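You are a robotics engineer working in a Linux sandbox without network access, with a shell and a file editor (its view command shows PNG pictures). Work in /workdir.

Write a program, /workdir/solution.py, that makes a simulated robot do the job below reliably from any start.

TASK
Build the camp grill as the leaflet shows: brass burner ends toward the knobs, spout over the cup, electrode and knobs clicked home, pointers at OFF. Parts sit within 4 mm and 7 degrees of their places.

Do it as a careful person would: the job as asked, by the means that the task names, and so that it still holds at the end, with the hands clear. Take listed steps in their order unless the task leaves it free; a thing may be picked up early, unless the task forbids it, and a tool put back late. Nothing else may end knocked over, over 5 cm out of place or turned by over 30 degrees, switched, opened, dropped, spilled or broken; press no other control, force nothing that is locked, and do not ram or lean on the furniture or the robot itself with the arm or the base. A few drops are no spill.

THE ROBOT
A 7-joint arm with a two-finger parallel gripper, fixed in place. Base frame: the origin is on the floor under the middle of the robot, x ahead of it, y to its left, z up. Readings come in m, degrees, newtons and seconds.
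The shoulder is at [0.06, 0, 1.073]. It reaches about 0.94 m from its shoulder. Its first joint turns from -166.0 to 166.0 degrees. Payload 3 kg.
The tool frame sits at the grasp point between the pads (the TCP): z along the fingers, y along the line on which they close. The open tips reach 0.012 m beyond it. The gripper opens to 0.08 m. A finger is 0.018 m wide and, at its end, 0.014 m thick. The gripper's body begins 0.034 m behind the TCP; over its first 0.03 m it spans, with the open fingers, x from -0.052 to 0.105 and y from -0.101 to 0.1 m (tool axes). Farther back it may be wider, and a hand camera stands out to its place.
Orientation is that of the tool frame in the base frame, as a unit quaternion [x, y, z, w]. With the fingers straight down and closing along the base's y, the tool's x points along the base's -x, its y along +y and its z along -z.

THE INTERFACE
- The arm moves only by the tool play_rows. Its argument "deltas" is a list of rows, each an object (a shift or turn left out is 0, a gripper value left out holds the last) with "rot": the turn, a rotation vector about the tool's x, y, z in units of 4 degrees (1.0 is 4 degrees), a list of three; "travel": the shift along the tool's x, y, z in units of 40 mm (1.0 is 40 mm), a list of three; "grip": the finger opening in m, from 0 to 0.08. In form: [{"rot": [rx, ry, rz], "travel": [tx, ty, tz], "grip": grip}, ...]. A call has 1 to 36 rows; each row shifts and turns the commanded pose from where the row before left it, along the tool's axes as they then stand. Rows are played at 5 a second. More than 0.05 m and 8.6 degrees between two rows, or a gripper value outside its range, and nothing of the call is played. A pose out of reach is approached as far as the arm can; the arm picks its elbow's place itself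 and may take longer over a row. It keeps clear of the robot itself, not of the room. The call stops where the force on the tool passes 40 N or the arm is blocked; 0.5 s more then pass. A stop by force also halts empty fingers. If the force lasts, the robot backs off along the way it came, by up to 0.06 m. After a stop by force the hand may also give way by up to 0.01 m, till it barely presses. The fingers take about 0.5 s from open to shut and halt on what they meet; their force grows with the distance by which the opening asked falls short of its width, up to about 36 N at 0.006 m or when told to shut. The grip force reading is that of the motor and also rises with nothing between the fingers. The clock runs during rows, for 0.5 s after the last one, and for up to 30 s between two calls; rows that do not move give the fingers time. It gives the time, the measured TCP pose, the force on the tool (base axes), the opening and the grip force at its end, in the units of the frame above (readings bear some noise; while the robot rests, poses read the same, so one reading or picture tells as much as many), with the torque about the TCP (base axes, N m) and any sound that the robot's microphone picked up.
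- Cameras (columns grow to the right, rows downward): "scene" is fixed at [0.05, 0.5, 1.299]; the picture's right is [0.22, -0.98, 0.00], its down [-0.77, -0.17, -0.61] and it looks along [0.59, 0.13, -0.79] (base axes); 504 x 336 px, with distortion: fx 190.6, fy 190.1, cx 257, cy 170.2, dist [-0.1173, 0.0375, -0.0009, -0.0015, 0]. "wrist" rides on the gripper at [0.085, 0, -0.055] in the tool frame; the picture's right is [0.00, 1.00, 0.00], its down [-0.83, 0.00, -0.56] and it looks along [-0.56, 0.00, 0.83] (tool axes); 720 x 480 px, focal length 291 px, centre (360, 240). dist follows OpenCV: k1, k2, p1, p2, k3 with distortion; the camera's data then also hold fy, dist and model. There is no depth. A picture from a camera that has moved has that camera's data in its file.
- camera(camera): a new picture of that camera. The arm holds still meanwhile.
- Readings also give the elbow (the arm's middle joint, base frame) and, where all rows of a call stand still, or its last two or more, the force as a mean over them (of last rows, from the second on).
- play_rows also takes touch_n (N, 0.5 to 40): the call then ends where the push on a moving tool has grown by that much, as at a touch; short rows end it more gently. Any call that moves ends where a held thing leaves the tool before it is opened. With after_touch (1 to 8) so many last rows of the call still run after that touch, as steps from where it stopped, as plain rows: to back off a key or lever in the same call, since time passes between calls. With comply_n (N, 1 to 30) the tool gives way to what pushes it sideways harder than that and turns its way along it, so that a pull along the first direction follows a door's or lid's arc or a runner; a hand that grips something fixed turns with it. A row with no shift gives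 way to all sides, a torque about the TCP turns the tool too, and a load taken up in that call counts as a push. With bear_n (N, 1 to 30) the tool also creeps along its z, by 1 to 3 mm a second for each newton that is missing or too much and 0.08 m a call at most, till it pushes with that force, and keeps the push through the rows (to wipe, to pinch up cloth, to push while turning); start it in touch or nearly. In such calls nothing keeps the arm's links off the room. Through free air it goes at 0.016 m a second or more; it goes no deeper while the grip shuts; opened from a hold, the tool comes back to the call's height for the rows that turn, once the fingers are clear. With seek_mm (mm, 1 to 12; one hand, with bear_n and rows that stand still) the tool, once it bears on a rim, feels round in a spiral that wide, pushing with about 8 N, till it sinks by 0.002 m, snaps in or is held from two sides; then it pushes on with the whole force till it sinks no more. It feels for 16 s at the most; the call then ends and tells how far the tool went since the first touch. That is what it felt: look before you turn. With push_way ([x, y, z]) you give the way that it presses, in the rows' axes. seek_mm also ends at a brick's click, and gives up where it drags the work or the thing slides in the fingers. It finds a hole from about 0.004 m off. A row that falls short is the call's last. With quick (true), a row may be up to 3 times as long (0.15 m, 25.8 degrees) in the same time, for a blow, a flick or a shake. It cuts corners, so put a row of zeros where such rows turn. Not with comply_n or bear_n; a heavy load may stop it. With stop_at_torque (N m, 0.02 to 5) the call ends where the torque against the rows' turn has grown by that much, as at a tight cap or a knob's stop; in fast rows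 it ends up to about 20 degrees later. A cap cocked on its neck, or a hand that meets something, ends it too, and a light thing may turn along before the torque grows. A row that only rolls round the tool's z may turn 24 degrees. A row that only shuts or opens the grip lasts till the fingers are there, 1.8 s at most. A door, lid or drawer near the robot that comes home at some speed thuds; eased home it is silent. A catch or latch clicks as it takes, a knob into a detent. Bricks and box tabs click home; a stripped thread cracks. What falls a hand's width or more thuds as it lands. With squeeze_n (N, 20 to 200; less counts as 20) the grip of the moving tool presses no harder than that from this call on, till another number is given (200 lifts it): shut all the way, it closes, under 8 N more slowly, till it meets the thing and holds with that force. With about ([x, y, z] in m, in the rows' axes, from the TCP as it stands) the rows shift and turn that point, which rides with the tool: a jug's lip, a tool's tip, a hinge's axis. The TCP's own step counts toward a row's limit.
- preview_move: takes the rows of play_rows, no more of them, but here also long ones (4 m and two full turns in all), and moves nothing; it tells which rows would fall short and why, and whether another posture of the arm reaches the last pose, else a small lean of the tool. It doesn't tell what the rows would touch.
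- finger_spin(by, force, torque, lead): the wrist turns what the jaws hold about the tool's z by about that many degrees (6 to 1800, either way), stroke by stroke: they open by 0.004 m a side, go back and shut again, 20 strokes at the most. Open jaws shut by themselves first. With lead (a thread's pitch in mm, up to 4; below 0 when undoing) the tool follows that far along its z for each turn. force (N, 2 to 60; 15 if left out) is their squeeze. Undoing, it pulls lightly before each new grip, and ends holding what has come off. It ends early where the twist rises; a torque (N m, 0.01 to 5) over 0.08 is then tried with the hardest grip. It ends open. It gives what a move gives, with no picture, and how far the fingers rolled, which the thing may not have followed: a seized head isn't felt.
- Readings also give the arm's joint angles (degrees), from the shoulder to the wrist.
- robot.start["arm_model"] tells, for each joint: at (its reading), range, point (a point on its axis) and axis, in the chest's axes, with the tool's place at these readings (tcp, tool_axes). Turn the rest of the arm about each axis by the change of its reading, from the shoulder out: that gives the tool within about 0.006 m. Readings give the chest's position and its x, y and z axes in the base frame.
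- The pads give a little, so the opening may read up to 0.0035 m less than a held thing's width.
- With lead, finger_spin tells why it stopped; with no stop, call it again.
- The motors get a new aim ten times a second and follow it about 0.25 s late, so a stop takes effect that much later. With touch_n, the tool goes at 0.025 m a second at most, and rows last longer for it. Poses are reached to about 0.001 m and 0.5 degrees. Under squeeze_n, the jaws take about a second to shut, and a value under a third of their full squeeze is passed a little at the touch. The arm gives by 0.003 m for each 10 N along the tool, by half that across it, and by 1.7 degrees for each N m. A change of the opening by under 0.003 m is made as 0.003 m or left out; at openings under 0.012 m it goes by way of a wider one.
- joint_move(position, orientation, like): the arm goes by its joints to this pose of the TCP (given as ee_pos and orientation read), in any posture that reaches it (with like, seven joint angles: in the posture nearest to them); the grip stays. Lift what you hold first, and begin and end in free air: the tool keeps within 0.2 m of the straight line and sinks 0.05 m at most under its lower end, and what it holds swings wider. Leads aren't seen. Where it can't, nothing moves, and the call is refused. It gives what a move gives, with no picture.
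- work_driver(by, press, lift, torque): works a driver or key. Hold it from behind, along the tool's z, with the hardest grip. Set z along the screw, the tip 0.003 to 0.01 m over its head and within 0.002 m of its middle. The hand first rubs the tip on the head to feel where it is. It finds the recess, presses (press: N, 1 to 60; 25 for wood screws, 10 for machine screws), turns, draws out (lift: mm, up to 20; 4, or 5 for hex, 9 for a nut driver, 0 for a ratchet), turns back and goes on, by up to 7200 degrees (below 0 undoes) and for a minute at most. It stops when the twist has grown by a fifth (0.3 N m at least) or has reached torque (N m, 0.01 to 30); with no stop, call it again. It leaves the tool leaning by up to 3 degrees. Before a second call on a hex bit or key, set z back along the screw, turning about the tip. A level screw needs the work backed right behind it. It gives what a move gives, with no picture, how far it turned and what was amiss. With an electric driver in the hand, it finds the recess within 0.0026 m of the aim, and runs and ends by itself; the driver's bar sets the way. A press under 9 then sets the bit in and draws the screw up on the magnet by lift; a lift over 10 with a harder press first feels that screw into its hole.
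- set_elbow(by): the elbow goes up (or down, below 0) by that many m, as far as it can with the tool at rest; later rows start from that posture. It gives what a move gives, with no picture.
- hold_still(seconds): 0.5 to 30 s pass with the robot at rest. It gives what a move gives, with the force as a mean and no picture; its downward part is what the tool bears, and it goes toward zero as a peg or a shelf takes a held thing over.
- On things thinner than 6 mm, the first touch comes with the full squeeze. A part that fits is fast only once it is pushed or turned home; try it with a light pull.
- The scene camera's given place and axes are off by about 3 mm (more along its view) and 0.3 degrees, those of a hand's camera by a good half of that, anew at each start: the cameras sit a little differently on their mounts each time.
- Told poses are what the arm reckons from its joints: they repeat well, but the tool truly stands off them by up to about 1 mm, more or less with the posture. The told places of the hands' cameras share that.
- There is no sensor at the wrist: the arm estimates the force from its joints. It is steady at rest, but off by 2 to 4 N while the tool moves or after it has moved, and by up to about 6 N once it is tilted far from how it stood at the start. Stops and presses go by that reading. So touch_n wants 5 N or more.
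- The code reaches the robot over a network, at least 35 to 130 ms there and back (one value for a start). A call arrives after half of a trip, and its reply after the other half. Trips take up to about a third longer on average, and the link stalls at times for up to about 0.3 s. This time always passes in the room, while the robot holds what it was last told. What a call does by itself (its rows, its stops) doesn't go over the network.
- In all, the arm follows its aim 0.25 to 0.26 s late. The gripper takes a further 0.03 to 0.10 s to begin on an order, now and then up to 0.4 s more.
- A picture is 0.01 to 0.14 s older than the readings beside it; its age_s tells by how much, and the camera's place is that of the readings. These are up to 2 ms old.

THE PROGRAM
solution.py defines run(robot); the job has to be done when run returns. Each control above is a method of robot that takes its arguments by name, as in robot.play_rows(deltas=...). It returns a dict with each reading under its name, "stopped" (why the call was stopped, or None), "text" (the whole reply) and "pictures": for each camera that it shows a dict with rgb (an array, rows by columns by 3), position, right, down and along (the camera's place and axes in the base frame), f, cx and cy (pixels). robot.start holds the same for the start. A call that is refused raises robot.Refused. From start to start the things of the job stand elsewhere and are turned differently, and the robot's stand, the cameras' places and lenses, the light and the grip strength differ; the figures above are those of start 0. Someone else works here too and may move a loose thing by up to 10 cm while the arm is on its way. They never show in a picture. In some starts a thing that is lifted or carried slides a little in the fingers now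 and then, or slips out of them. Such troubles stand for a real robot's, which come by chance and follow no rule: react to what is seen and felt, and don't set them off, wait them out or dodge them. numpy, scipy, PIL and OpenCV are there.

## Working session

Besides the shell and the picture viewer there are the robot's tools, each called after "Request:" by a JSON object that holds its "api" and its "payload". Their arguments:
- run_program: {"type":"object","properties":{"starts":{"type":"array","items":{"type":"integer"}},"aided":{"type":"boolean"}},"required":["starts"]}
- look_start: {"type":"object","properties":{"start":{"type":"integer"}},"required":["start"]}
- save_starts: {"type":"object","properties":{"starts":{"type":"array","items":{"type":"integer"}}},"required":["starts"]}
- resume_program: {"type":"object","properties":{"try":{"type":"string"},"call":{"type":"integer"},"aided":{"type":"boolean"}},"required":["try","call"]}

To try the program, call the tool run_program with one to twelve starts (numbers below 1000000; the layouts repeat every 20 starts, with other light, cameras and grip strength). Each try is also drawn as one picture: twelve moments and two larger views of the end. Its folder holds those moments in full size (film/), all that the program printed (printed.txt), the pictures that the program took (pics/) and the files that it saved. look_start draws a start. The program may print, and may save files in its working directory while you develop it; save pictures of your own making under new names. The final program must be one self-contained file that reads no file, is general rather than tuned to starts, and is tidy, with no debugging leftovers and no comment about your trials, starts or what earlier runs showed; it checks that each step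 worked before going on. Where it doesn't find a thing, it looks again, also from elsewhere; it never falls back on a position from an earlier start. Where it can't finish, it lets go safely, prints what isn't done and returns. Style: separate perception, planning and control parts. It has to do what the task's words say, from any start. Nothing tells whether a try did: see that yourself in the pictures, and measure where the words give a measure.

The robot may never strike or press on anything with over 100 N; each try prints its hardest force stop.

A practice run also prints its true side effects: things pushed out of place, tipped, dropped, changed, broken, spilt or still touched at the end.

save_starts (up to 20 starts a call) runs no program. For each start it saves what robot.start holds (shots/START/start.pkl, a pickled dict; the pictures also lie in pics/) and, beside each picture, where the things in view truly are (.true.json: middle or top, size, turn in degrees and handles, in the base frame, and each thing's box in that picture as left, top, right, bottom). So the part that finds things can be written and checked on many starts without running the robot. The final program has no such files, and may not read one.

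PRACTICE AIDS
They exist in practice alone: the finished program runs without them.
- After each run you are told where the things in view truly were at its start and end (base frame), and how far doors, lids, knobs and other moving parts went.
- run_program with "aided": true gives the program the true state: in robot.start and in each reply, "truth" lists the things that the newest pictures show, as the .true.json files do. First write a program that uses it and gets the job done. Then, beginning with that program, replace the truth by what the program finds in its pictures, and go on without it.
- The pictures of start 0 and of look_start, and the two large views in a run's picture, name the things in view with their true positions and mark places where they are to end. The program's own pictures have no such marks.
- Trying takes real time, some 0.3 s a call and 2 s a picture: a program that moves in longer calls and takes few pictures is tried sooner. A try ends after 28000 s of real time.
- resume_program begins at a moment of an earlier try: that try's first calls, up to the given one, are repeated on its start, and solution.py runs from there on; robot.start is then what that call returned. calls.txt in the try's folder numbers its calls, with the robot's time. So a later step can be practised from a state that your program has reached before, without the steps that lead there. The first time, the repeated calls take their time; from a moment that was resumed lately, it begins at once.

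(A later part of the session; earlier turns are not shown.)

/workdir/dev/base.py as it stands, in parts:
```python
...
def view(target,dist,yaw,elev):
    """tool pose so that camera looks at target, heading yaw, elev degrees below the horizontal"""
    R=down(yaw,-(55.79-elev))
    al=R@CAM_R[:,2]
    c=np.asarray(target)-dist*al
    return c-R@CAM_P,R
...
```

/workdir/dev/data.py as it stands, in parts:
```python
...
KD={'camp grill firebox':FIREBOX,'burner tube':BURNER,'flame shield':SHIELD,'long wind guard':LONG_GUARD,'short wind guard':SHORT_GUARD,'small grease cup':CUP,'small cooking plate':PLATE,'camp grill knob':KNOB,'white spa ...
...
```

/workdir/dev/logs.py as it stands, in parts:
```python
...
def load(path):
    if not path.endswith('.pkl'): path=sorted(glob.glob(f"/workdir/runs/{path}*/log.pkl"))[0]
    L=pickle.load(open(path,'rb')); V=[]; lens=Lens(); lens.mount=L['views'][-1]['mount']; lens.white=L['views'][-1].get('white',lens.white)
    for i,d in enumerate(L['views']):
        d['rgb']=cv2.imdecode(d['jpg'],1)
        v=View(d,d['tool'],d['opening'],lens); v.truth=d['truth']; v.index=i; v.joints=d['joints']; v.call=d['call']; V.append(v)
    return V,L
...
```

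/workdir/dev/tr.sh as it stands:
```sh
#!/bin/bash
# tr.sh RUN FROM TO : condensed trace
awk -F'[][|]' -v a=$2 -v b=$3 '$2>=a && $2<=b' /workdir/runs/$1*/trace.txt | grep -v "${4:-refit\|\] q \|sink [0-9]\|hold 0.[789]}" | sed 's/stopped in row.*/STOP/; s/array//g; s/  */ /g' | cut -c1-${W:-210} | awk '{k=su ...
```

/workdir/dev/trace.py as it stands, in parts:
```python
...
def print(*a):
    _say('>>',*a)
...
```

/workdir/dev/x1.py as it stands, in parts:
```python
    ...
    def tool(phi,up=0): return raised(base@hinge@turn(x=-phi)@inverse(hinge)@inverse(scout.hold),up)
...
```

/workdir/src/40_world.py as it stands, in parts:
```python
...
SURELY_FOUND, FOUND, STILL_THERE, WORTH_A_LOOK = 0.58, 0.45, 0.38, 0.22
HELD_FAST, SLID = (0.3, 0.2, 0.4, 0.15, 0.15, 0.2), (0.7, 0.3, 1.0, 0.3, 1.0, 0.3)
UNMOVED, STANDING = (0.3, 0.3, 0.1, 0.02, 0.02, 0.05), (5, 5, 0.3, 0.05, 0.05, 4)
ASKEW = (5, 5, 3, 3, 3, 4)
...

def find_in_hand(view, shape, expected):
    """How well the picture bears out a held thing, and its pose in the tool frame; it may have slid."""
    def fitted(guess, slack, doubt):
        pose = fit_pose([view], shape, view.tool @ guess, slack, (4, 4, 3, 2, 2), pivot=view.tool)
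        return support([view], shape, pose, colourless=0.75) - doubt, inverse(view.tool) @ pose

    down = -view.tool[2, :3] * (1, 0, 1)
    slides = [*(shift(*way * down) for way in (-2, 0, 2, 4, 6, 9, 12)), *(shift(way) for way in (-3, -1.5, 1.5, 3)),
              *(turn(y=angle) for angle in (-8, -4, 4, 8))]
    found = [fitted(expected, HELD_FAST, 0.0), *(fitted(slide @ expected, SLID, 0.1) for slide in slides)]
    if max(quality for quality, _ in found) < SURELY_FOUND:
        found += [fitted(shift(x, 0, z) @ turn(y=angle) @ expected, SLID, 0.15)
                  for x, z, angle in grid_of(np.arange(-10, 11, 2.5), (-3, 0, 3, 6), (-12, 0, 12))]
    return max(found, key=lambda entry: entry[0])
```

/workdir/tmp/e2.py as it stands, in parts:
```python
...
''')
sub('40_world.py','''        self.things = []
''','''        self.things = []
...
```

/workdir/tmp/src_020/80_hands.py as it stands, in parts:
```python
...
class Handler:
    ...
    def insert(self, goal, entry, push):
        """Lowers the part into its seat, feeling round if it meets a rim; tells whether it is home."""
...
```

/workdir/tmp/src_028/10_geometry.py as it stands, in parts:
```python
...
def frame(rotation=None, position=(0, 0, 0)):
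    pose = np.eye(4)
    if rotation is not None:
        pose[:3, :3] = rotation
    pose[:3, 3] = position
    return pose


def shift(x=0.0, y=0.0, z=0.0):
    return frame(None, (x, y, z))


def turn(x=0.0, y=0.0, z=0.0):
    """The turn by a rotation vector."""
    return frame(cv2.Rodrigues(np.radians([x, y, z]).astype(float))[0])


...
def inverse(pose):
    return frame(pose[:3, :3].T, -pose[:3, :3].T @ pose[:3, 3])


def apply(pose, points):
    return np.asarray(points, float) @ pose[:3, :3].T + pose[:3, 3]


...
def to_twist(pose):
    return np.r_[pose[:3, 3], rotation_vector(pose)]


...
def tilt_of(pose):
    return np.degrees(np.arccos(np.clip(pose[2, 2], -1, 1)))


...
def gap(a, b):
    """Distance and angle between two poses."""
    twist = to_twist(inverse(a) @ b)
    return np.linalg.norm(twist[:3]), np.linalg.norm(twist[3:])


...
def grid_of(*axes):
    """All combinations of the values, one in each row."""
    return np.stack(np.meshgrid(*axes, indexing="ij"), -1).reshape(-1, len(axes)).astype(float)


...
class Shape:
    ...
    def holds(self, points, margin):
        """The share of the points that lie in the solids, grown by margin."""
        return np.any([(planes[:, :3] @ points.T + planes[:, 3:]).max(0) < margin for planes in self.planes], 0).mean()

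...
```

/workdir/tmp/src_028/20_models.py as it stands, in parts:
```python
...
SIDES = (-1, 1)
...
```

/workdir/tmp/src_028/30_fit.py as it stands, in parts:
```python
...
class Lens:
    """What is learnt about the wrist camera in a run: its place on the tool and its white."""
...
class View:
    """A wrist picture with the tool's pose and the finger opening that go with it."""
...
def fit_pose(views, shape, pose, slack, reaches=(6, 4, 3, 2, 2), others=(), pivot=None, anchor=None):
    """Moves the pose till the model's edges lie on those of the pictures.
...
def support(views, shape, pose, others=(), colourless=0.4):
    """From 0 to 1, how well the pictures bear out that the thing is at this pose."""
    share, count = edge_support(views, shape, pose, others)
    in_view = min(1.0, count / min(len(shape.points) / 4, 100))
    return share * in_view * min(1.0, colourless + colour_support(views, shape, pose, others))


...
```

View /workdir/tmp/a.png

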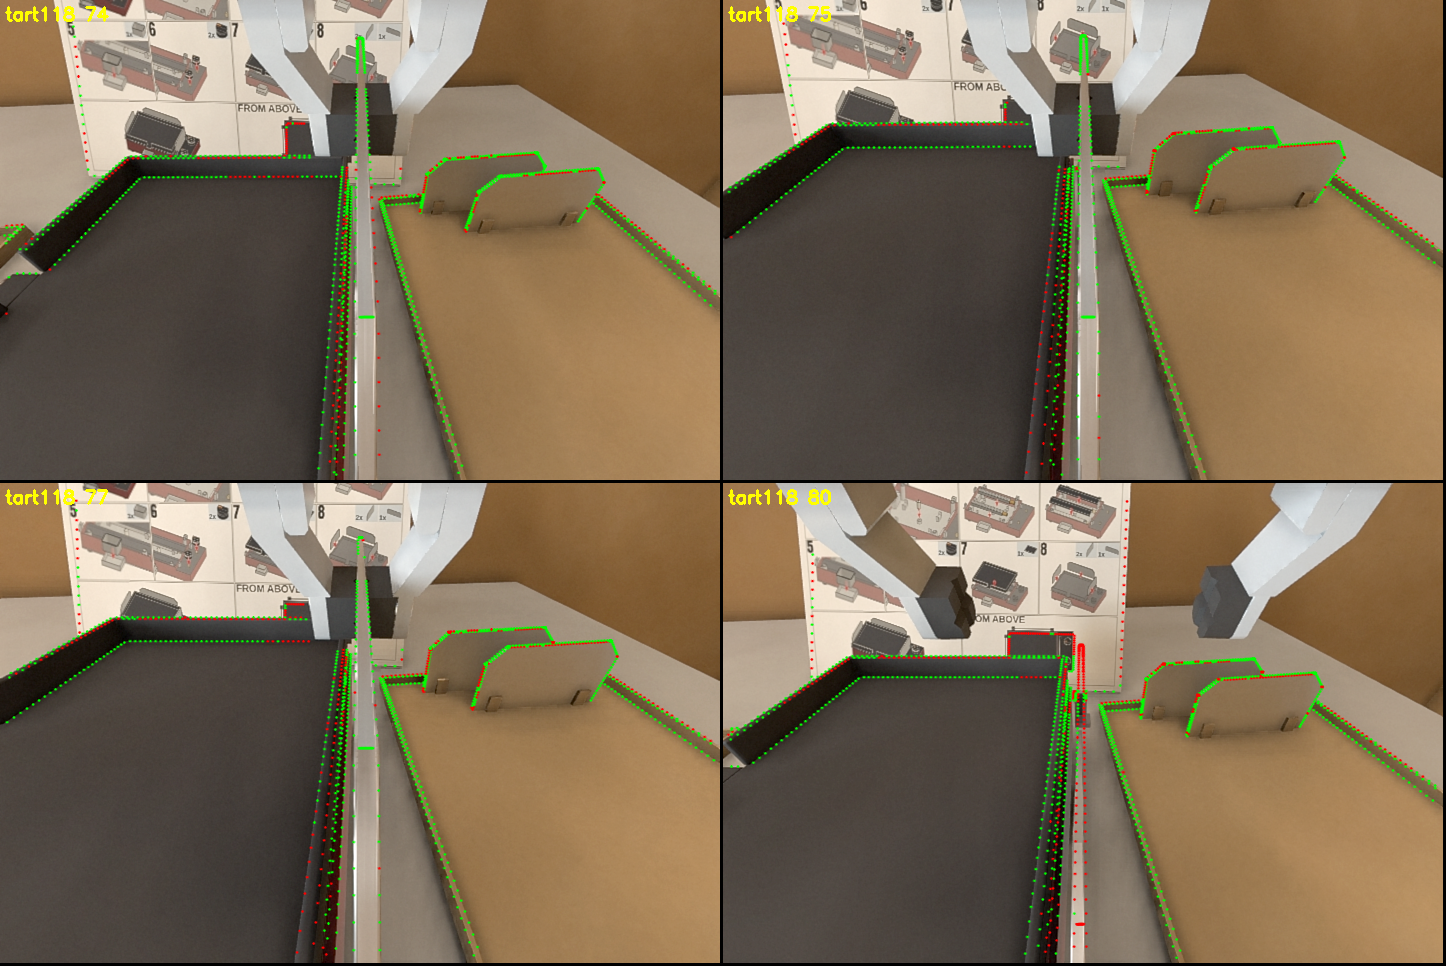

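```bash
cd /workdir/dev; export OMP_NUM_THREADS=1; grep -n "GUARD_SEATS" -B1 -A3 ../src/20_models.py | head -40; grep -n "def guard_shape" -A16 ../src/20_models.py; grep -n "channel" -A6 ../src/20_models.py | head -30; cat > ../tmp/h1.py <<'EOF'
import sys; sys.path.insert(0,'/workdir/dev')
from data import *
for run in sys.argv[1:]:
    L=pickle.load(open(glob.glob(f'/workdir/runs/{run}/log.pkl')[0],'rb')); out=[]; last=None
    for i,d in enumerate(L['views']):
        if 'load' in d and 'guard' in d['load'][0]:
            kind=[k for k in KD.values() if k.name==d['load'][0]][0]; p=d['tool']@d['load'][1]; m=apply(p,kind.shape.middle)
            t=[t for t in d['truth'] or [] if t['name']==kind.name and np.linalg.norm(np.array(t['centre'])*1e3-m)<25]
            if t:
                e=p[:3,:3].T@(m-np.array(t[0]['centre'])*1e3); out.append(('| ' if last!=i-1 else '')+'%d:%.1f,%.1f,%.0f/%d'%(i,e[0],e[2],tilt_of(p),t[0]['tilt']))
            last=i
    print(run[9:],' '.join(out))
EOF
python3 ../tmp/h1.py $(cd ../runs; ls -d 029_*)
```

```text
10-FINGER_TIP = 12.0
11:GUARD_SEATS = {130: [planar(127.8 * end, 0, 60, 90) for end in SIDES], 190: [shift(0, 97.8, 60)]}     # by length
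12-GUARD_CLIPS = {130: [(-20, 142), (20, 105)], 190: [(0, 142)]}
13-
14-
--
91-                shape.block((x - 5, x + 5), (45 * side + 11 * end, 45 * side + 13.5 * end), (28, 39))
92:    for length, seats in GUARD_SEATS.items():
93-        for seat, angle in product(seats, (0, 180)):
94-            shape.attach(channel_shape(), seat @ turn(z=angle) @ shift(length / 2), True)
95-    return shape
234:def guard_shape(length):
235-    shape = Shape(3)
236-    half = length / 2
237-    profile = [(-half, 0), (-half, 52), (16 - half, 68), (half - 16, 68), (half, 52), (half, 0)]
238-    shape.solid([(x, y, z) for y in (-1.4, 1.4) for x, z in profile])
239-    for side in SIDES:
240-        shape.loop(*[(x, 1.35 * side, z) for x, z in profile])
241-    shape.spacing = 0.08        # seen edge-on, only the corners tell where it is along its length
242-    for x, z in profile[1:-1]:
243-        shape.line((x, -0.8, z), (x, 0.8, z))
244-    return shape
38:def channel_shape():
39-    """The guide for one end of a wind guard; the origin is at the guard's lower corner."""
40-    shape = Shape(1.2)
41-    shape.block((-11.3, 3.4), (-4.6, 4.6), (-5, 22))
42-    shape.line((-11, -4.6, 22), (3.4, -4.6, 22), (3.4, 4.6, 22), (-11, 4.6, 22))
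43-    shape.line((-11, -3.05, 22), (0.55, -3.05, 22), (0.55, 3.05, 22), (-11, 3.05, 22), fine=True)
44-    return shape
--
94:            shape.attach(channel_shape(), seat @ turn(z=angle) @ shift(length / 2), True)
95-    return shape
96-
97-
98-def tray_shape(width, guard_length, holder=False):
99-    """y points to the end where the wind guards stand."""
100-    shape = Shape(5)
101 | 90:-0.3,-0.4,0/0 91:-0.3,0.4,0/0 92:-0.9,-0.4,0/0 | 96:-0.1,0.2,0/0 97:0.1,0.2,0/0 98:-0.4,-0.1,0/0 | 105:-0.0,0.1,0/0 106:0.4,1.1,1/0 107:0.3,0.1,0/0
103 | 73:-0.3,0.3,0/0 74:0.1,0.5,0/0 75:-0.4,-0.0,0/0 | 79:-0.2,0.2,0/0 80:0.1,0.2,0/0 81:0.4,1.0,0/0 | 85:-0.0,0.1,0/0 86:0.6,0.3,0/0 87:0.3,0.5,0/0
106 | 77:1.1,-0.2,0/0 78:-0.2,-0.2,0/0 79:-0.4,-0.5,0/0 | 83:0.1,0.1,0/0 84:0.0,0.3,0/0 85:0.1,0.8,0/0 | 89:-0.4,1.0,0/0 90:0.2,0.7,0/0 91:-0.1,0.8,0/0
107 | 130:-1.0,0.3,0/0 131:-0.7,-0.4,1/0 132:-0.7,-0.9,0/1 | 136:-0.2,0.1,0/0 137:-0.1,0.6,1/0 138:0.2,1.1,0/0 | 142:0.9,-0.2,0/0 143:-0.0,0.7,0/0 144:3.8,3.6,4/0
108 | 72:-0.1,0.8,1/0 73:-0.3,0.4,0/0 74:-0.5,-0.3,0/0 | 78:-0.5,0.0,0/0 79:0.6,-0.1,0/0 80:0.1,0.6,0/0 | 84:-0.2,0.5,0/0 85:-0.4,0.0,0/0 86:-0.0,-0.1,0/0
109 | 104:0.3,0.8,0/0 105:-0.5,0.5,0/0 106:-0.2,-0.7,0/0 | 110:-0.3,0.6,0/1 111:-0.4,0.5,0/0 112:-0.1,0.8,0/0 | 116:0.1,0.5,0/0 117:-0.5,0.2,0/0 118:-0.3,0.1,0/0
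111 | 96:0.7,-0.2,0/0 97:-0.2,0.2,0/0 98:-0.3,0.3,0/0 | 105:-0.5,-0.1,0/0 106:-0.7,0.2,0/0 107:-0.7,0.9,0/0 | 111:-0.7,0.2,1/0 112:0.2,0.0,0/0 113:1.0,0.1,0/0
112 | 83:0.5,0.1,0/0 84:-0.1,1.1,0/0 85:0.2,0.9,0/0 | 92:-0.2,0.1,0/0 93:-0.0,0.6,0/0 94:-0.8,0.0,0/0 | 98:-0.0,0.3,0/0 99:0.1,-0.2,0/0 100:-0.4,0.3,0/0
113 | 72:-0.3,-0.1,0/0 73:-0.4,-0.1,0/0 74:-0.7,-0.5,0/0 | 78:0.4,-0.0,0/0 79:-0.1,0.2,0/0 80:-0.2,0.2,0/0 | 84:0.5,0.4,0/0 85:0.3,-0.0,1/1 86:-0.0,0.0,0/0
115 | 88:1.7,-0.0,1/1 89:0.9,0.1,0/0 90:0.7,0.2,0/0 | 94:-0.3,-0.2,0/0 95:-1.4,0.6,0/0 96:-0.9,0.8,0/0 | 108:0.3,0.3,0/0 109:1.6,0.2,0/0 110:1.5,0.3,1/1
117 | 72:1.4,-0.0,0/0 73:1.1,0.8,0/0 74:0.7,-0.1,0/0 | 78:0.5,0.1,0/0 79:0.1,0.9,0/0 80:0.3,0.5,0/0 | 84:0.6,0.5,0/0 85:0.2,0.8,0/1 86:0.1,0.4,0/0
118 | 73:1.0,0.4,0/0 74:0.3,0.2,0/0 75:-2.4,-1.3,2/1 76:-2.5,-0.8,6/7 77:-2.8,-1.3,0/1 78:-5.0,3.7,1/7 79:-4.2,2.5,0/6
```

```bash
cd /workdir/dev; export OMP_NUM_THREADS=1; cat > ../tmp/h2.py <<'EOF'
import sys; sys.path.insert(0,'/workdir/dev')
from data import *
# true motion of held parts in the tool frame between consecutive pictures
for f in sorted(glob.glob('/workdir/runs/02[2-9]_*/log.pkl')):
    L=pickle.load(open(f,'rb')); prev=None; out=[]
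    for i,d in enumerate(L['views']):
        cur=None
        if 'load' in d and d['load'][0]!='cooking plate':
            kind=[k for k in KD.values() if k.name==d['load'][0]][0]; m=apply(d['tool']@d['load'][1],kind.shape.middle)
            t=[t for t in d['truth'] or [] if KD.get(t['name']) is kind and np.linalg.norm(np.array(t['centre'])*1e3-m)<25]
            if t:
                cur=(apply(inverse(d['tool']),np.array(t[0]['centre'])*1e3),t[0]['tilt']-tilt_of(d['tool']@inverse(d['tool']@d['load'][1]) @ d['tool'] @ d['load'][1])*0,d['call'],d['load'][1],d['tool'])
                stops=[c for c in L['calls'][prev[2]:d['call']] if c[2].get('stopped') or 'bear_n' in c[1]] if prev else []
                if prev and not stops and np.linalg.norm(cur[0]-prev[0])>2.2:
                    out.append('%s v%d %s tilt %d>%d est %s'%(kind.name[:7],i,(d['tool'][:3,:3]@(cur[0]-prev[0])).round(1),prev[1],cur[1],to_twist(cur[3]@inverse(prev[3]))[[0,2,4]].round(1)))
        prev=cur
    for o in out: print(f.split('/')[-2],o)
EOF
python3 ../tmp/h2.py | cut -c1-130 | head -40
```

```text
022_start0 knob v78 [ 0.8  0.7 -3.1] tilt 0>1 est [1.  1.5 3.5]
022_start0 knob v84 [-0.2  0.7 -3.6] tilt 0>0 est [1.  1.5 2. ]
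022_start9 flame s v71 [ 0.1  0.9 -2. ] tilt 0>0 est [-0.   2.  -0.1]
022_start9 knob v98 [-0.6  0.5 -4.3] tilt 1>1 est [0.4 3.8 2. ]
022_start9 knob v104 [-0.   0.7 -7. ] tilt 0>1 est [1.2 5.7 0.8]
029_start101 flame s v39 [ 0.   0.3 -2.6] tilt 0>0 est [-0.   2.3 -0.1]
029_start101 knob v61 [ 0.4 -0.2 -3.9] tilt 1>1 est [0.2 3.4 2.1]
029_start108 burner v25 [-0.2 -0.1 -4.3] tilt 0>1 est [-0.1  4.7  0.7]
029_start112 flame s v53 [-0.2  0.7 -2.2] tilt 1>1 est [-0.   1.9 -0.2]
029_start112 knob v64 [-0.4 -0.4 -2.3] tilt 1>1 est [0.9 0.9 0.2]
029_start117 knob v59 [-1.2 -0.2 -4.2] tilt 0>1 est [0.  2.7 2.1]
```

```bash
cd /workdir/dev; export OMP_NUM_THREADS=1; cat > mkholds.py <<'EOF'
# collects the hold sequences of runs
from data import *
S=[]
for f in sorted(glob.glob('/workdir/runs/02[2-9]_*/log.pkl')+glob.glob('/workdir/runs/03*/log.pkl')):
    L=pickle.load(open(f,'rb')); seq=None
    for i,d in enumerate(L['views']):
        if 'load' in d and d['load'][0]!='cooking plate':
            kind=[k for k in KD.values() if k.name==d['load'][0]][0]; m=apply(d['tool']@d['load'][1],kind.shape.middle)
            t=[t for t in d['truth'] or [] if KD.get(t['name']) is kind and np.linalg.norm(np.array(t['centre'])*1e3-m)<25]
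            if seq is None: seq=dict(run=f.split('/')[-2],kind=kind.name,first=d['load'][2],views=[],mount=L['views'][-1]['mount'],white=L['views'][-1]['white']); S.append(seq)
            seq['views'].append(dict(d,i=i,t=t[0] if t else None,world=None,truth=None))
        else: seq=None
def odd(s): return any(v['t'] and (np.linalg.norm(apply(v['tool']@s['first'],[k for k in KD.values() if k.name==s['kind']][0].shape.middle)-np.array(v['t']['centre'])*1e3)>2.2 or max(gap(v['load'][1],s['first']))>1.5) for v in s['views'])
keep=[s for k,s in enumerate(S) if any(v['t'] for v in s['views']) and (odd(s) or k%5==0 or s['run'][:3]>='029' and 'guard' in s['kind'])]
print(len(S),len(keep),sum(len(s['views']) for s in keep)); pickle.dump(keep,open('/workdir/tmp/holds.pkl','wb'))
EOF
cat > hb.py <<'EOF'
# hb.py [kind word] : in-hand finding against the truth
from data import *
import multiprocessing as mp
KN={k.name:k for k in KD.values()}; S=[s for s in pickle.load(open('/workdir/tmp/holds.pkl','rb')) if len(sys.argv)<2 or any(w in s['kind'] for w in sys.argv[1:])]
def one(k):
    s=S[k]; kind=KN[s['kind']]; lens=Lens(); lens.mount=s['mount']; lens.white=s['white']; hold=s['first']; out=[]
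    for d in s['views']:
        d['rgb']=cv2.imdecode(d['jpg'],1); v=View(d,d['tool'],d['opening'],lens); q,h=find_in_hand(v,kind.shape,hold); hold=h if q>.3 else hold
        if d['t']:
            e=[(np.linalg.norm(apply(v.tool@h,kind.shape.middle)-np.array(d['t']['centre'])*1e3),abs(tilt_of(v.tool@h)-d['t']['tilt'])) for h in (hold,d['load'][1])]
            out.append((d['i'],q,*e[0],*e[1]))
    return s['run'],s['kind'],out
if __name__=='__main__':
    cv2.setNumThreads(1); A=[]
    with mp.Pool(2) as P:
        for run,kind,out in P.imap(one,range(len(S))):
            A+=[o[2:] for o in out]; bad=[o for o in out if max(o[2],o[4])>2 or max(o[3],o[5])>2.2]
            if bad: print(run[:3],run[9:],kind[:7],' '.join('v%d q%.2f %.1f/%.0f(%.1f/%.0f)'%o for o in bad[:4]),flush=True)
    A=np.array(A); print(len(A),np.minimum(A,4).mean(0).round(2),(A>2).sum(0))
EOF
python3 mkholds.py; python3 - <<'EOF'
import sys
sys.path.insert(0,'/workdir/dev'); from ed import sub
src=open('/workdir/src/40_world.py').read()
a=src.index('def find_in_hand(')
src=src[:a]+'''def find_in_hand(view, shape, expected):
    """How well the picture bears out a held thing, and its pose in the tool frame.

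    It may have slid down or pivoted; one picture tells these apart only if each is tried by itself first.
    """
    def fitted(x, z, angle, slack, doubt):
        guess = pivot @ shift(x, 0, z) @ turn(y=angle) @ inverse(pivot) @ view.tool @ expected
        pose = fit_pose([view], shape, guess, slack, (4, 4, 3, 2, 2), pivot=pivot)
        return support([view], shape, pose, colourless=0.75) - doubt, inverse(view.tool) @ pose

    pivot = view.tool @ turn(y=np.degrees(np.arctan2(-view.tool[2, 0], -view.tool[2, 2])))
    found = [fitted(0, 0, 0, HELD_FAST, 0.0), *(fitted(0, z, 0, SLID, 0.07) for z in (-4, -2, 1, 2.5, 4, 6, 8, 10, 12)),
             *(fitted(0, 0, angle, PIVOTED, 0.1) for angle in (-12, -8, -5, -2.5, 2.5, 5, 8, 12))]
    if max(found, key=merit)[0] < 0.65:
        found += [fitted(x, z, angle, WRENCHED, 0.15 + abs(x) / 100)
                  for x, z, angle in grid_of((0, -2.5, 2.5, -5, 5, -8, 8), (-3, 0, 3, 6), (-12, -6, 0, 6, 12))]
        found += [fitted(0, 0, angle * side, WRENCHED, 0.15) for angle in range(16, 60, 5) for side in SIDES]
    return max(found, key=merit)
'''
open('/workdir/src/40_world.py','w').write(src)
sub('40_world.py','''HELD_FAST, SLID = (0.3, 0.2, 0.4, 0.15, 0.15, 0.2), (0.7, 0.3, 1.0, 0.3, 1.0, 0.3)
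''','''HELD_FAST, WRENCHED = (0.3, 0.2, 0.4, 0.15, 0.15, 0.2), (0.4, 0.3, 1.0, 0.3, 1.0, 0.3)
SLID, PIVOTED = (0.05, 0.2, 2.0, 0.15, 0.05, 0.2), (0.05, 0.2, 0.1, 0.15, 2.0, 0.2)
''')
EOF
time python3 hb.py | cut -c1-150
```

```text
395 184 510
022 0 electro v25 q0.69 1.4/1(2.5/0)
022 0 electro v31 q0.53 3.0/0(2.8/3) v32 q0.78 3.7/1(3.1/2) v33 q0.78 3.9/1(3.3/2)
022 0 electro v37 q0.56 3.0/1(2.5/3) v38 q0.60 1.9/0(1.6/3) v39 q0.67 2.0/0(1.7/0)
022 0 knob v78 q0.49 1.6/1(4.0/3) v79 q0.52 1.1/1(3.8/3)
022 0 knob v84 q0.53 2.2/4(3.4/2) v85 q0.64 2.6/0(3.8/2)
022 10 knob v14 q0.69 1.4/1(2.0/0) v15 q0.66 0.5/0(2.2/1) v16 q0.68 0.7/1(2.3/2)
022 10 electro v37 q0.62 1.3/0(1.6/3) v38 q0.68 1.0/0(1.2/3) v39 q0.65 0.5/0(0.9/3)
022 2 electro v23 q0.76 1.2/1(2.0/2)
022 2 electro v28 q0.53 1.9/2(1.6/4) v29 q0.69 2.1/2(1.8/3) v30 q0.67 2.4/3(2.2/4)
022 2 knob v75 q0.63 0.6/0(0.7/3)
022 2 long wi v105 q0.65 0.6/1(2.3/0) v106 q0.79 0.7/1(2.6/0) v107 q0.64 1.4/1(3.9/1) v108 q0.79 1.2/1(3.7/1)
022 9 electro v47 q0.70 1.0/0(3.0/0) v48 q0.73 0.6/0(2.6/1)
022 9 electro v53 q0.53 3.2/0(1.3/2) v54 q0.55 3.1/0(1.3/2)
022 9 knob v99 q0.59 0.7/2(1.4/4)
022 9 knob v104 q0.53 0.4/1(2.1/0) v105 q0.59 0.3/1(2.7/2)
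022 9 long wi v139 q0.79 0.8/0(1.9/3) v140 q0.89 1.0/0(2.3/3) v141 q0.84 0.7/0(2.3/1) v142 q0.78 1.4/1(3.3/3)
025 14 short w v46 q0.67 3.6/0(5.0/1) v47 q0.70 3.8/1(5.1/4) v48 q0.70 3.2/1(3.2/2)
025 3 long wi v20 q0.50 2.7/1(3.4/0)
025 3 short w v80 q0.64 3.4/0(3.3/0) v81 q0.68 3.3/2(3.1/3) v82 q0.60 3.0/2(1.4/0)
026 13 electro v12 q0.59 1.2/0(1.3/3)
026 13 flame s v95 q0.62 14.3/151(14.3/151) v96 q0.56 14.3/162(14.3/162) v97 q0.36 13.6/149(13.6/149)
026 13 grease  v130 q0.73 1.0/0(2.0/1)
026 16 flame s v58 q0.79 3.5/0(3.5/0)
026 16 flame s v116 q0.88 3.9/1(3.9/1) v117 q0.85 4.0/1(4.0/1) v118 q0.67 3.4/0(3.0/0) v119 q0.68 2.2/0(1.7/0)
026 16 grease  v152 q0.60 0.5/1(2.3/1)
026 16 knob v165 q0.65 2.5/2(2.5/2) v166 q0.66 2.8/1(2.7/1)
026 16 knob v178 q0.70 2.0/0(1.4/3) v179 q0.71 2.1/0(1.1/3) v180 q0.72 2.3/0(1.6/3)
026 16 knob v202 q0.72 2.2/0(2.2/0) v203 q0.74 2.6/0(2.6/0) v204 q0.72 2.4/0(2.4/0)
026 18 burner v46 q0.82 2.2/0(2.2/0)
026 18 burner v50 q0.79 2.3/1(2.3/1)
026 18 flame s v218 q0.70 3.7/1(2.4/0)
026 18 knob v298 q0.62 2.2/1(2.2/1)
026 19 electro v14 q0.51 0.6/0(2.8/0)
027 12 electro v12 q0.56 0.2/0(0.7/3)
027 12 knob v62 q0.61 0.8/3(1.7/2)
027 6 electro v12 q0.57 0.7/0(1.0/3)
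028 1 electro v25 q0.31 6.3/14(3.8/1) v26 q0.39 6.0/14(3.0/1) v27 q0.39 6.3/14(3.7/1)
028 1 electro v39 q0.65 1.0/0(1.3/4) v40 q0.63 0.7/2(1.2/3) v41 q0.76 1.1/3(1.6/3)
028 1 burner v53 q0.71 1.2/3(1.2/3) v54 q0.72 0.5/2(0.5/3)
028 1 knob v123 q0.21 2.6/11(2.6/11) v124 q0.22 2.6/139(2.6/139) v125 q0.23 1.5/139(1.5/139)
028 3 electro v12 q0.57 2.4/0(3.9/1)
028 3 burner v42 q0.10 8.7/6(8.7/6)
028 3 flame s v98 q0.78 2.0/1(2.0/1)
028 3 flame s v104 q0.73 0.8/0(2.1/0)
028 5 electro v30 q0.59 1.3/1(1.8/4) v31 q0.61 0.9/1(1.5/4) v32 q0.63 1.6/0(2.1/3)
028 5 flame s v66 q0.68 0.8/0(3.0/0) v67 q0.59 1.6/0(3.9/1) v68 q0.61 0.5/0(3.5/0)
028 5 knob v135 q0.48 2.5/0(2.8/1)
028 8 electro v12 q0.55 0.7/3(0.8/3)
028 8 electro v20 q0.55 1.6/0(1.4/3) v21 q0.62 0.7/0(0.8/3) v22 q0.68 1.0/0(0.7/3)
028 8 burner v53 q0.58 19.8/9(24.2/9)
028 8 burner v67 q0.37 3.0/60(3.0/60) v68 q0.23 3.5/76(3.5/76) v69 q0.28 2.8/76(2.8/76)
028 8 flame s v117 q0.77 1.7/0(3.2/0) v118 q0.79 2.4/0(3.8/0) v119 q0.80 2.4/0(3.9/1)
028 8 knob v155 q0.41 2.6/0(1.0/1) v156 q0.48 3.0/1(0.9/1) v157 q0.51 2.3/0(0.9/2) v158 q0.49 2.6/1(1.0/1)
029 101 knob v61 q0.54 2.0/1(1.2/1) v62 q0.67 2.3/3(1.6/3)
029 103 electro v12 q0.55 1.0/0(1.2/3) v13 q0.61 1.3/0(1.5/3) v14 q0.62 0.9/0(0.6/4)
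029 103 knob v52 q0.63 0.5/1(2.4/0) v53 q0.56 1.0/0(2.7/1) v54 q0.62 1.0/1(3.0/1)
029 106 knob v53 q0.52 0.9/1(1.4/3) v54 q0.53 1.5/0(2.0/3)
029 107 electro v24 q0.61 0.8/3(1.1/3) v25 q0.71 0.9/3(1.3/3) v26 q0.71 0.8/3(0.9/2)
029 107 knob v96 q0.41 10.0/177(15.1/175) v97 q0.35 10.4/36(15.4/33) v98 q0.36 10.2/36(15.4/33)
029 107 knob v112 q0.62 0.7/2(2.1/1)
029 107 knob v116 q0.63 3.4/0(3.4/0) v117 q0.62 3.1/1(3.1/1) v118 q0.64 2.9/1(2.9/1)
029 107 short w v144 q0.76 0.9/0(5.2/4)
029 108 electro v12 q0.61 0.8/0(0.8/3) v13 q0.61 1.3/0(1.3/3) v14 q0.66 0.8/0(0.6/3)
029 109 knob v16 q0.68 0.9/0(1.0/3)
029 109 electro v31 q0.76 0.9/0(2.1/1) v32 q0.77 1.4/0(2.8/1)
029 109 electro v36 q0.52 0.9/0(3.8/1) v37 q0.57 1.2/1(4.1/1)
029 109 grease  v72 q0.74 0.7/0(3.7/2)
029 109 knob v85 q0.60 0.8/1(0.8/3) v86 q0.65 0.4/1(0.5/3)
029 111 electro v22 q0.75 0.9/0(2.7/0) v24 q0.83 0.6/1(2.1/1)
029 111 electro v28 q0.53 1.3/3(0.9/3) v29 q0.76 1.1/3(1.0/3) v30 q0.74 1.6/3(0.7/3)
029 112 electro v12 q0.58 0.3/0(0.5/3) v13 q0.65 1.2/0(1.5/3) v14 q0.68 0.8/0(1.0/3)
029 112 flame s v40 q0.82 6.7/0(6.7/0) v41 q0.83 6.3/0(6.3/0) v42 q0.83 6.1/0(6.1/0)
029 112 knob v64 q0.68 2.3/1(2.3/1) v65 q0.68 2.6/1(2.6/1)
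029 113 knob v59 q0.63 1.1/0(1.3/3)
029 115 electro v15 q0.66 2.0/0(3.5/1) v16 q0.74 2.3/0(4.0/0)
029 115 electro v20 q0.62 2.9/1(2.9/1) v21 q0.63 2.8/1(2.8/1) v22 q0.65 2.4/0(2.4/0)
029 115 burner v36 q0.77 2.1/0(2.1/0)
029 117 electro v12 q0.65 1.2/0(1.2/3) v13 q0.61 2.5/5(0.5/3) v14 q0.74 2.8/5(0.9/4)
029 117 knob v60 q0.69 0.3/1(0.7/3)
029 118 electro v13 q0.69 1.5/1(1.8/3) v14 q0.66 0.8/1(1.3/3)
029 118 long wi v75 q0.81 1.0/0(2.8/1) v76 q0.69 0.9/0(2.6/1) v77 q0.82 0.8/0(3.2/1) v78 q0.53 2.8/1(6.2/6)
508 [1.28 0.62 1.42 0.94] [ 81  38 109  84]
real	3m38.162s
user	6m40.318s
sys	0m1.088s
```

```bash
cd /workdir; W=150 dev/tr.sh 029_start112 205 226 "\] q \|sink" | tail -9; echo; W=150 dev/tr.sh 029_start111 360 400 "\] q \|sink" | grep knob; echo; W=150 dev/tr.sh 029_start109 400 440 "\] q \|sink" | grep knob; cd dev; python3 mv.py 3 .7 029_start112:38 029_start112:39 029_start112:40 029_start111:66 029_start111:67 029_start109:75
```

```text
[206|v37] plan flame shield ('0.8 o54.0 w40.0', ([25., 0., 14.]), 'h135', 'p0', None, ('firebox', 0, 0))
[211|v38] refit flame shield 0.82 [ 4. -2.8 -0.3 -0. 0. 0.1] z744.7
[211|v38] plan flame shield ('1.8 o54.0 w40.0', ([25., 0., 14.]), 'h135', 'p0', None, ('firebox', 0, 0))
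[216|v39] refit flame shield 0.78 [ 2.2 -0.1 -0.6 -0. 0. -0.1] z744.2
[216|v39] plan flame shield ('1.8 o54.0 w40.0', ([25., 0., 14.]), 'h135', 'p0', None, ('firebox', 0, 0))
[223|v39] closed o39.6 F [-0.4 1. 2.1]
[226|v40] hold 0.82 [ 0. 0.2 0.1 0.2 -0.1 -0.3] o39.6 F [ 0.1 0.9 -0.2]

[364|v65] plan knob ('0.4 o25.0 w11.0', ([ 0. , 0. , 31.8]), 'h136', 'p0', None, ('firebox', 0, 0))
[369|v66] refit knob 0.80 [-0.1 0.7 -0. -0. -0. -0.8] z745.0
[369|v66] plan knob ('0.4 o25.0 w11.0', ([ 0. , 0. , 31.8]), 'h135', 'p0', None, ('firebox', 0, 0))
[374|v67] refit knob 0.46 [ 0. 0. -0. 0. -0. 0.1] z745.0
[374|v67] plan knob ('0.4 o25.0 w11.0', ([ 0. , 0. , 31.8]), 'h135', 'p0', None, ('firebox', 0, 0))
[381|v67] >> the fingers missed the knob
[381|v67] RECOVER the fingers missed the knob None [ 71.1 456.8 776.8] None
[400|v70] refit knob 0.76 [-0.2 0.5 0.1 0. -0. 0.9] z744.0
[400|v70] refit knob 0.09 [0. 0. 0. 0. 0. 0.] z745.0
[400|v70] stray knob [('0.77', ([ 92.2, 435.4, 758.6]), '-45 1'), ('0.13', ([215.2, 370. , 799.7]), '8 129'), ('0.09', ([245.6, 361.6, 766.3]), '170 1

[403|v73] plan knob ('0.7 o25.0 w11.0', ([ 0. , 0. , 31.8]), 'h136', 'p0', None, ('firebox', 1, 0))
[408|v74] refit knob 0.76 [-0. -0.4 0.1 -0. -0. 0.1] z744.2
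[408|v74] plan knob ('0.7 o25.0 w11.0', ([ 0. , 0. , 31.8]), 'h137', 'p0', None, ('firebox', 1, 0))
[413|v75] refit knob 0.72 [ 0.2 -0.1 0. 0. -0. 0.1] z744.3
[413|v75] plan knob ('0.7 o25.0 w11.0', ([ 0. , 0. , 31.8]), 'h137', 'p0', None, ('firebox', 1, 0))
[420|v75] >> the fingers missed the knob
[420|v75] RECOVER the fingers missed the knob None [ 24.5 546. 776.3] None
[437|v78] refit knob 0.07 [0. 0. 0. 0. 0. 0.] z744.3
[437|v78] refit knob 0.74 [ 0.6 -0.4 -0.2 0. -0. 1.1] z744.6
[437|v78] stray knob [('0.78', ([ 93.8, 507.7, 758.8]), '-52 0'), ('-0.03', ([142.3, 715.8, 786.2]), '-119 48'), ('-0.08', ([178.7, 500.5, 806.7]), '-
```

View /workdir/tmp/a.png

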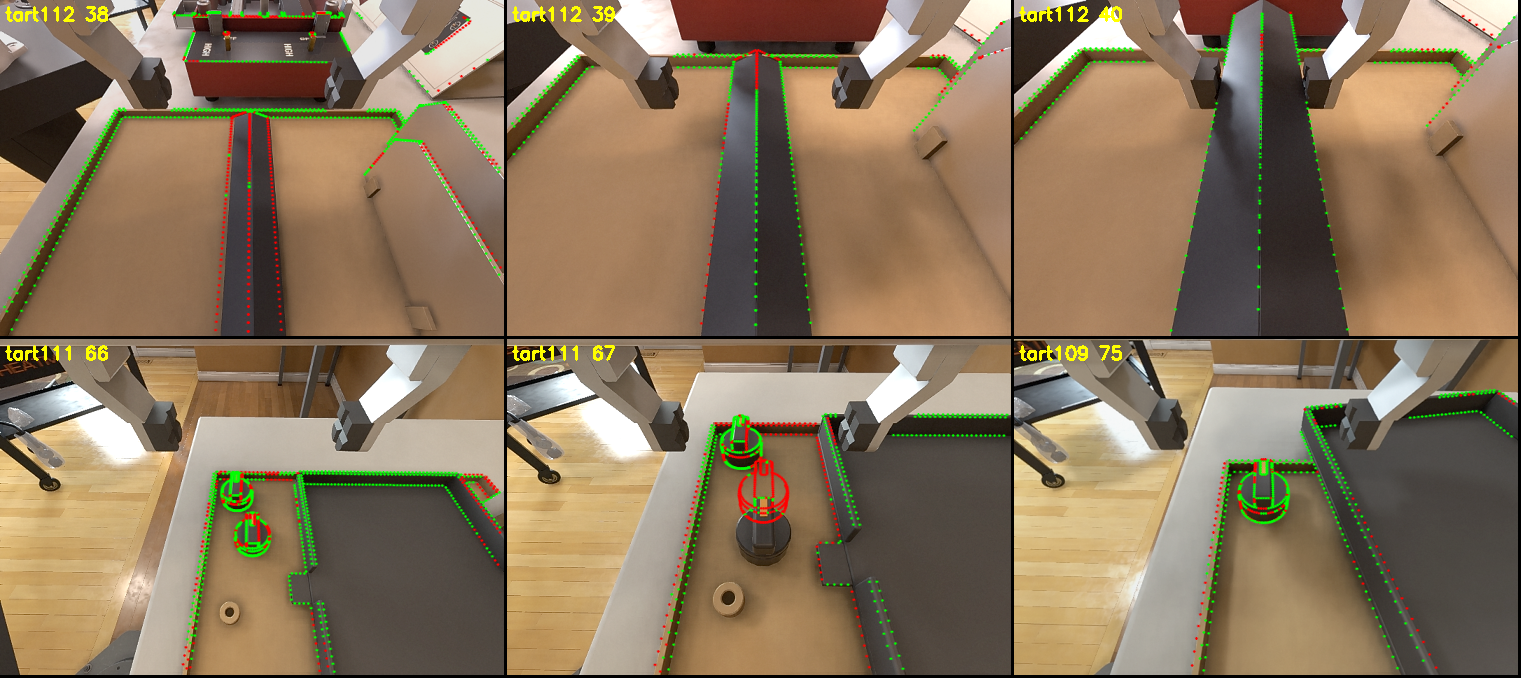

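```bash
cd /workdir; wc -l src/*.py; cat src/90_job.py
```

```text
    17 src/00_head.py
   222 src/10_geometry.py
   244 src/20_models.py
   170 src/25_kinds.py
    67 src/27_relief.py
   228 src/30_fit.py
   234 src/35_search.py
   237 src/40_world.py
    72 src/50_kinematics.py
   432 src/60_planner.py
    96 src/70_arm.py
   197 src/75_scout.py
   193 src/80_hands.py
   114 src/90_job.py
  2523 total
# ----------------------------------------------------------------------------
# The job
# ----------------------------------------------------------------------------

MOST_MOVES, MOST_TROUBLES, MOST_WIDE_SEARCHES = 36, 14, 5


class Job:
    def __init__(self, robot):
        self.arm, self.world = Arm(robot), World()
        self.planner = Planner(self.arm.kinematics, self.world)
        self.scout = Scout(self.arm, self.world, self.planner)
        self.handler = Handler(self.scout)
        self.failures = (Trouble, robot.Refused)
        self.moves = 0

    def next_part(self, kind):
        """A loose part of the kind: one that lies in the grill's way, or else the easiest."""
        if not self.world.loose(kind):
            raise Trouble(f"no {kind.name} was found")
        on_grill = self.world.lying_on(self.world.one(FIREBOX))
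        return min(self.world.loose(kind), key=lambda thing: (thing not in on_grill, cost_of(self.planner.seating(thing))))

    def advance(self, thing):
        """Takes a part to its seat or to a stopover, or clears the way to it."""
        hindrance = None
        if not is_roomy(self.planner.seating(thing)):
            self.scout.take_stock(self.scout.look_round(thing.middle, 160, (-45, 45)))
            if thing not in self.world.things:
                raise Amiss(thing)
            hindrance = self.planner.hindrance(thing)
        if hindrance:
            self.move(hindrance, self.planner.setting_down)
        else:
            self.move(thing, self.planner.best_plan)

    def move(self, thing, planning):
        """Takes a part to where the planning says, and checks the outcome."""
        world = self.world
        self.moves += 1
        place = self.handler.take(thing, planning)
        self.handler.put(place)
        views = [self.scout.look()]
        world.refresh(world.base_of(place.host), views)
        thing.seat = place.seat
        world.filled.add((thing.kind, place.seat))
        if not world.as_noted(thing, views):
            raise Amiss(thing)
        if thing.kind is PLATE:
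            self.inspect()
        print(f"{thing.kind.name} {'set down on the way' if thing.seat is None else 'in place'}")

    def empty_hand(self):
        if self.scout.load:
            self.handler.put_back()
        else:
            self.handler.withdraw(self.arm.opening + 4)

    def recover(self, trouble):
        """Empties the hand, gets clear and finds out anew how things stand."""
        point = trouble.thing.middle if isinstance(trouble, Amiss) else np.array([*self.arm.pose[:2, 3], TABLE_TOP + 20])
        self.empty_hand()
        self.scout.track_down(point)

    def undone(self):
        return [kind for kind in ORDER if self.world.free_seats(kind)]

    def is_lost(self, kind):
        return not self.world.loose(kind) and self.scout.wide_searches >= MOST_WIDE_SEARCHES

    def inspect(self):
        """Looks the grill over from three sides; parts that don't sit right are loose again."""
        self.scout.take_stock(self.scout.look_round(self.world.one(FIREBOX).middle, 230, (-70, 70, 0)))

    def build(self):
        """Works through the leaflet's steps; tells whether all are done."""
        trouble = None
        for _ in range(MOST_TROUBLES):
            try:
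                if not self.world.all(FIREBOX):
                    self.scout.get_bearings()
                elif trouble:
                    self.recover(trouble)
                while self.undone():
                    if self.moves == MOST_MOVES or self.is_lost(self.undone()[0]):
                        return False
                    self.advance(self.next_part(self.undone()[0]))
                self.inspect()
                if self.undone():
                    raise Trouble(f"the {self.undone()[0].name} is out of place")
                return True
            except self.failures as error:
                print(error)
                trouble = error
                if isinstance(error, Dropped):
                    self.scout.load = None
        return False

    def give_up(self):
        """Sets down what is held and takes the hand away."""
        try:
            if self.world.all(FIREBOX):
                self.empty_hand()
        except self.failures as error:
            print(error)
        print("not done:", ", ".join(kind.name for kind in self.undone()) or "the last check")


def run(robot):
    job = Job(robot)
    if job.build():
        print("the grill is built")
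    else:
        job.give_up()
```

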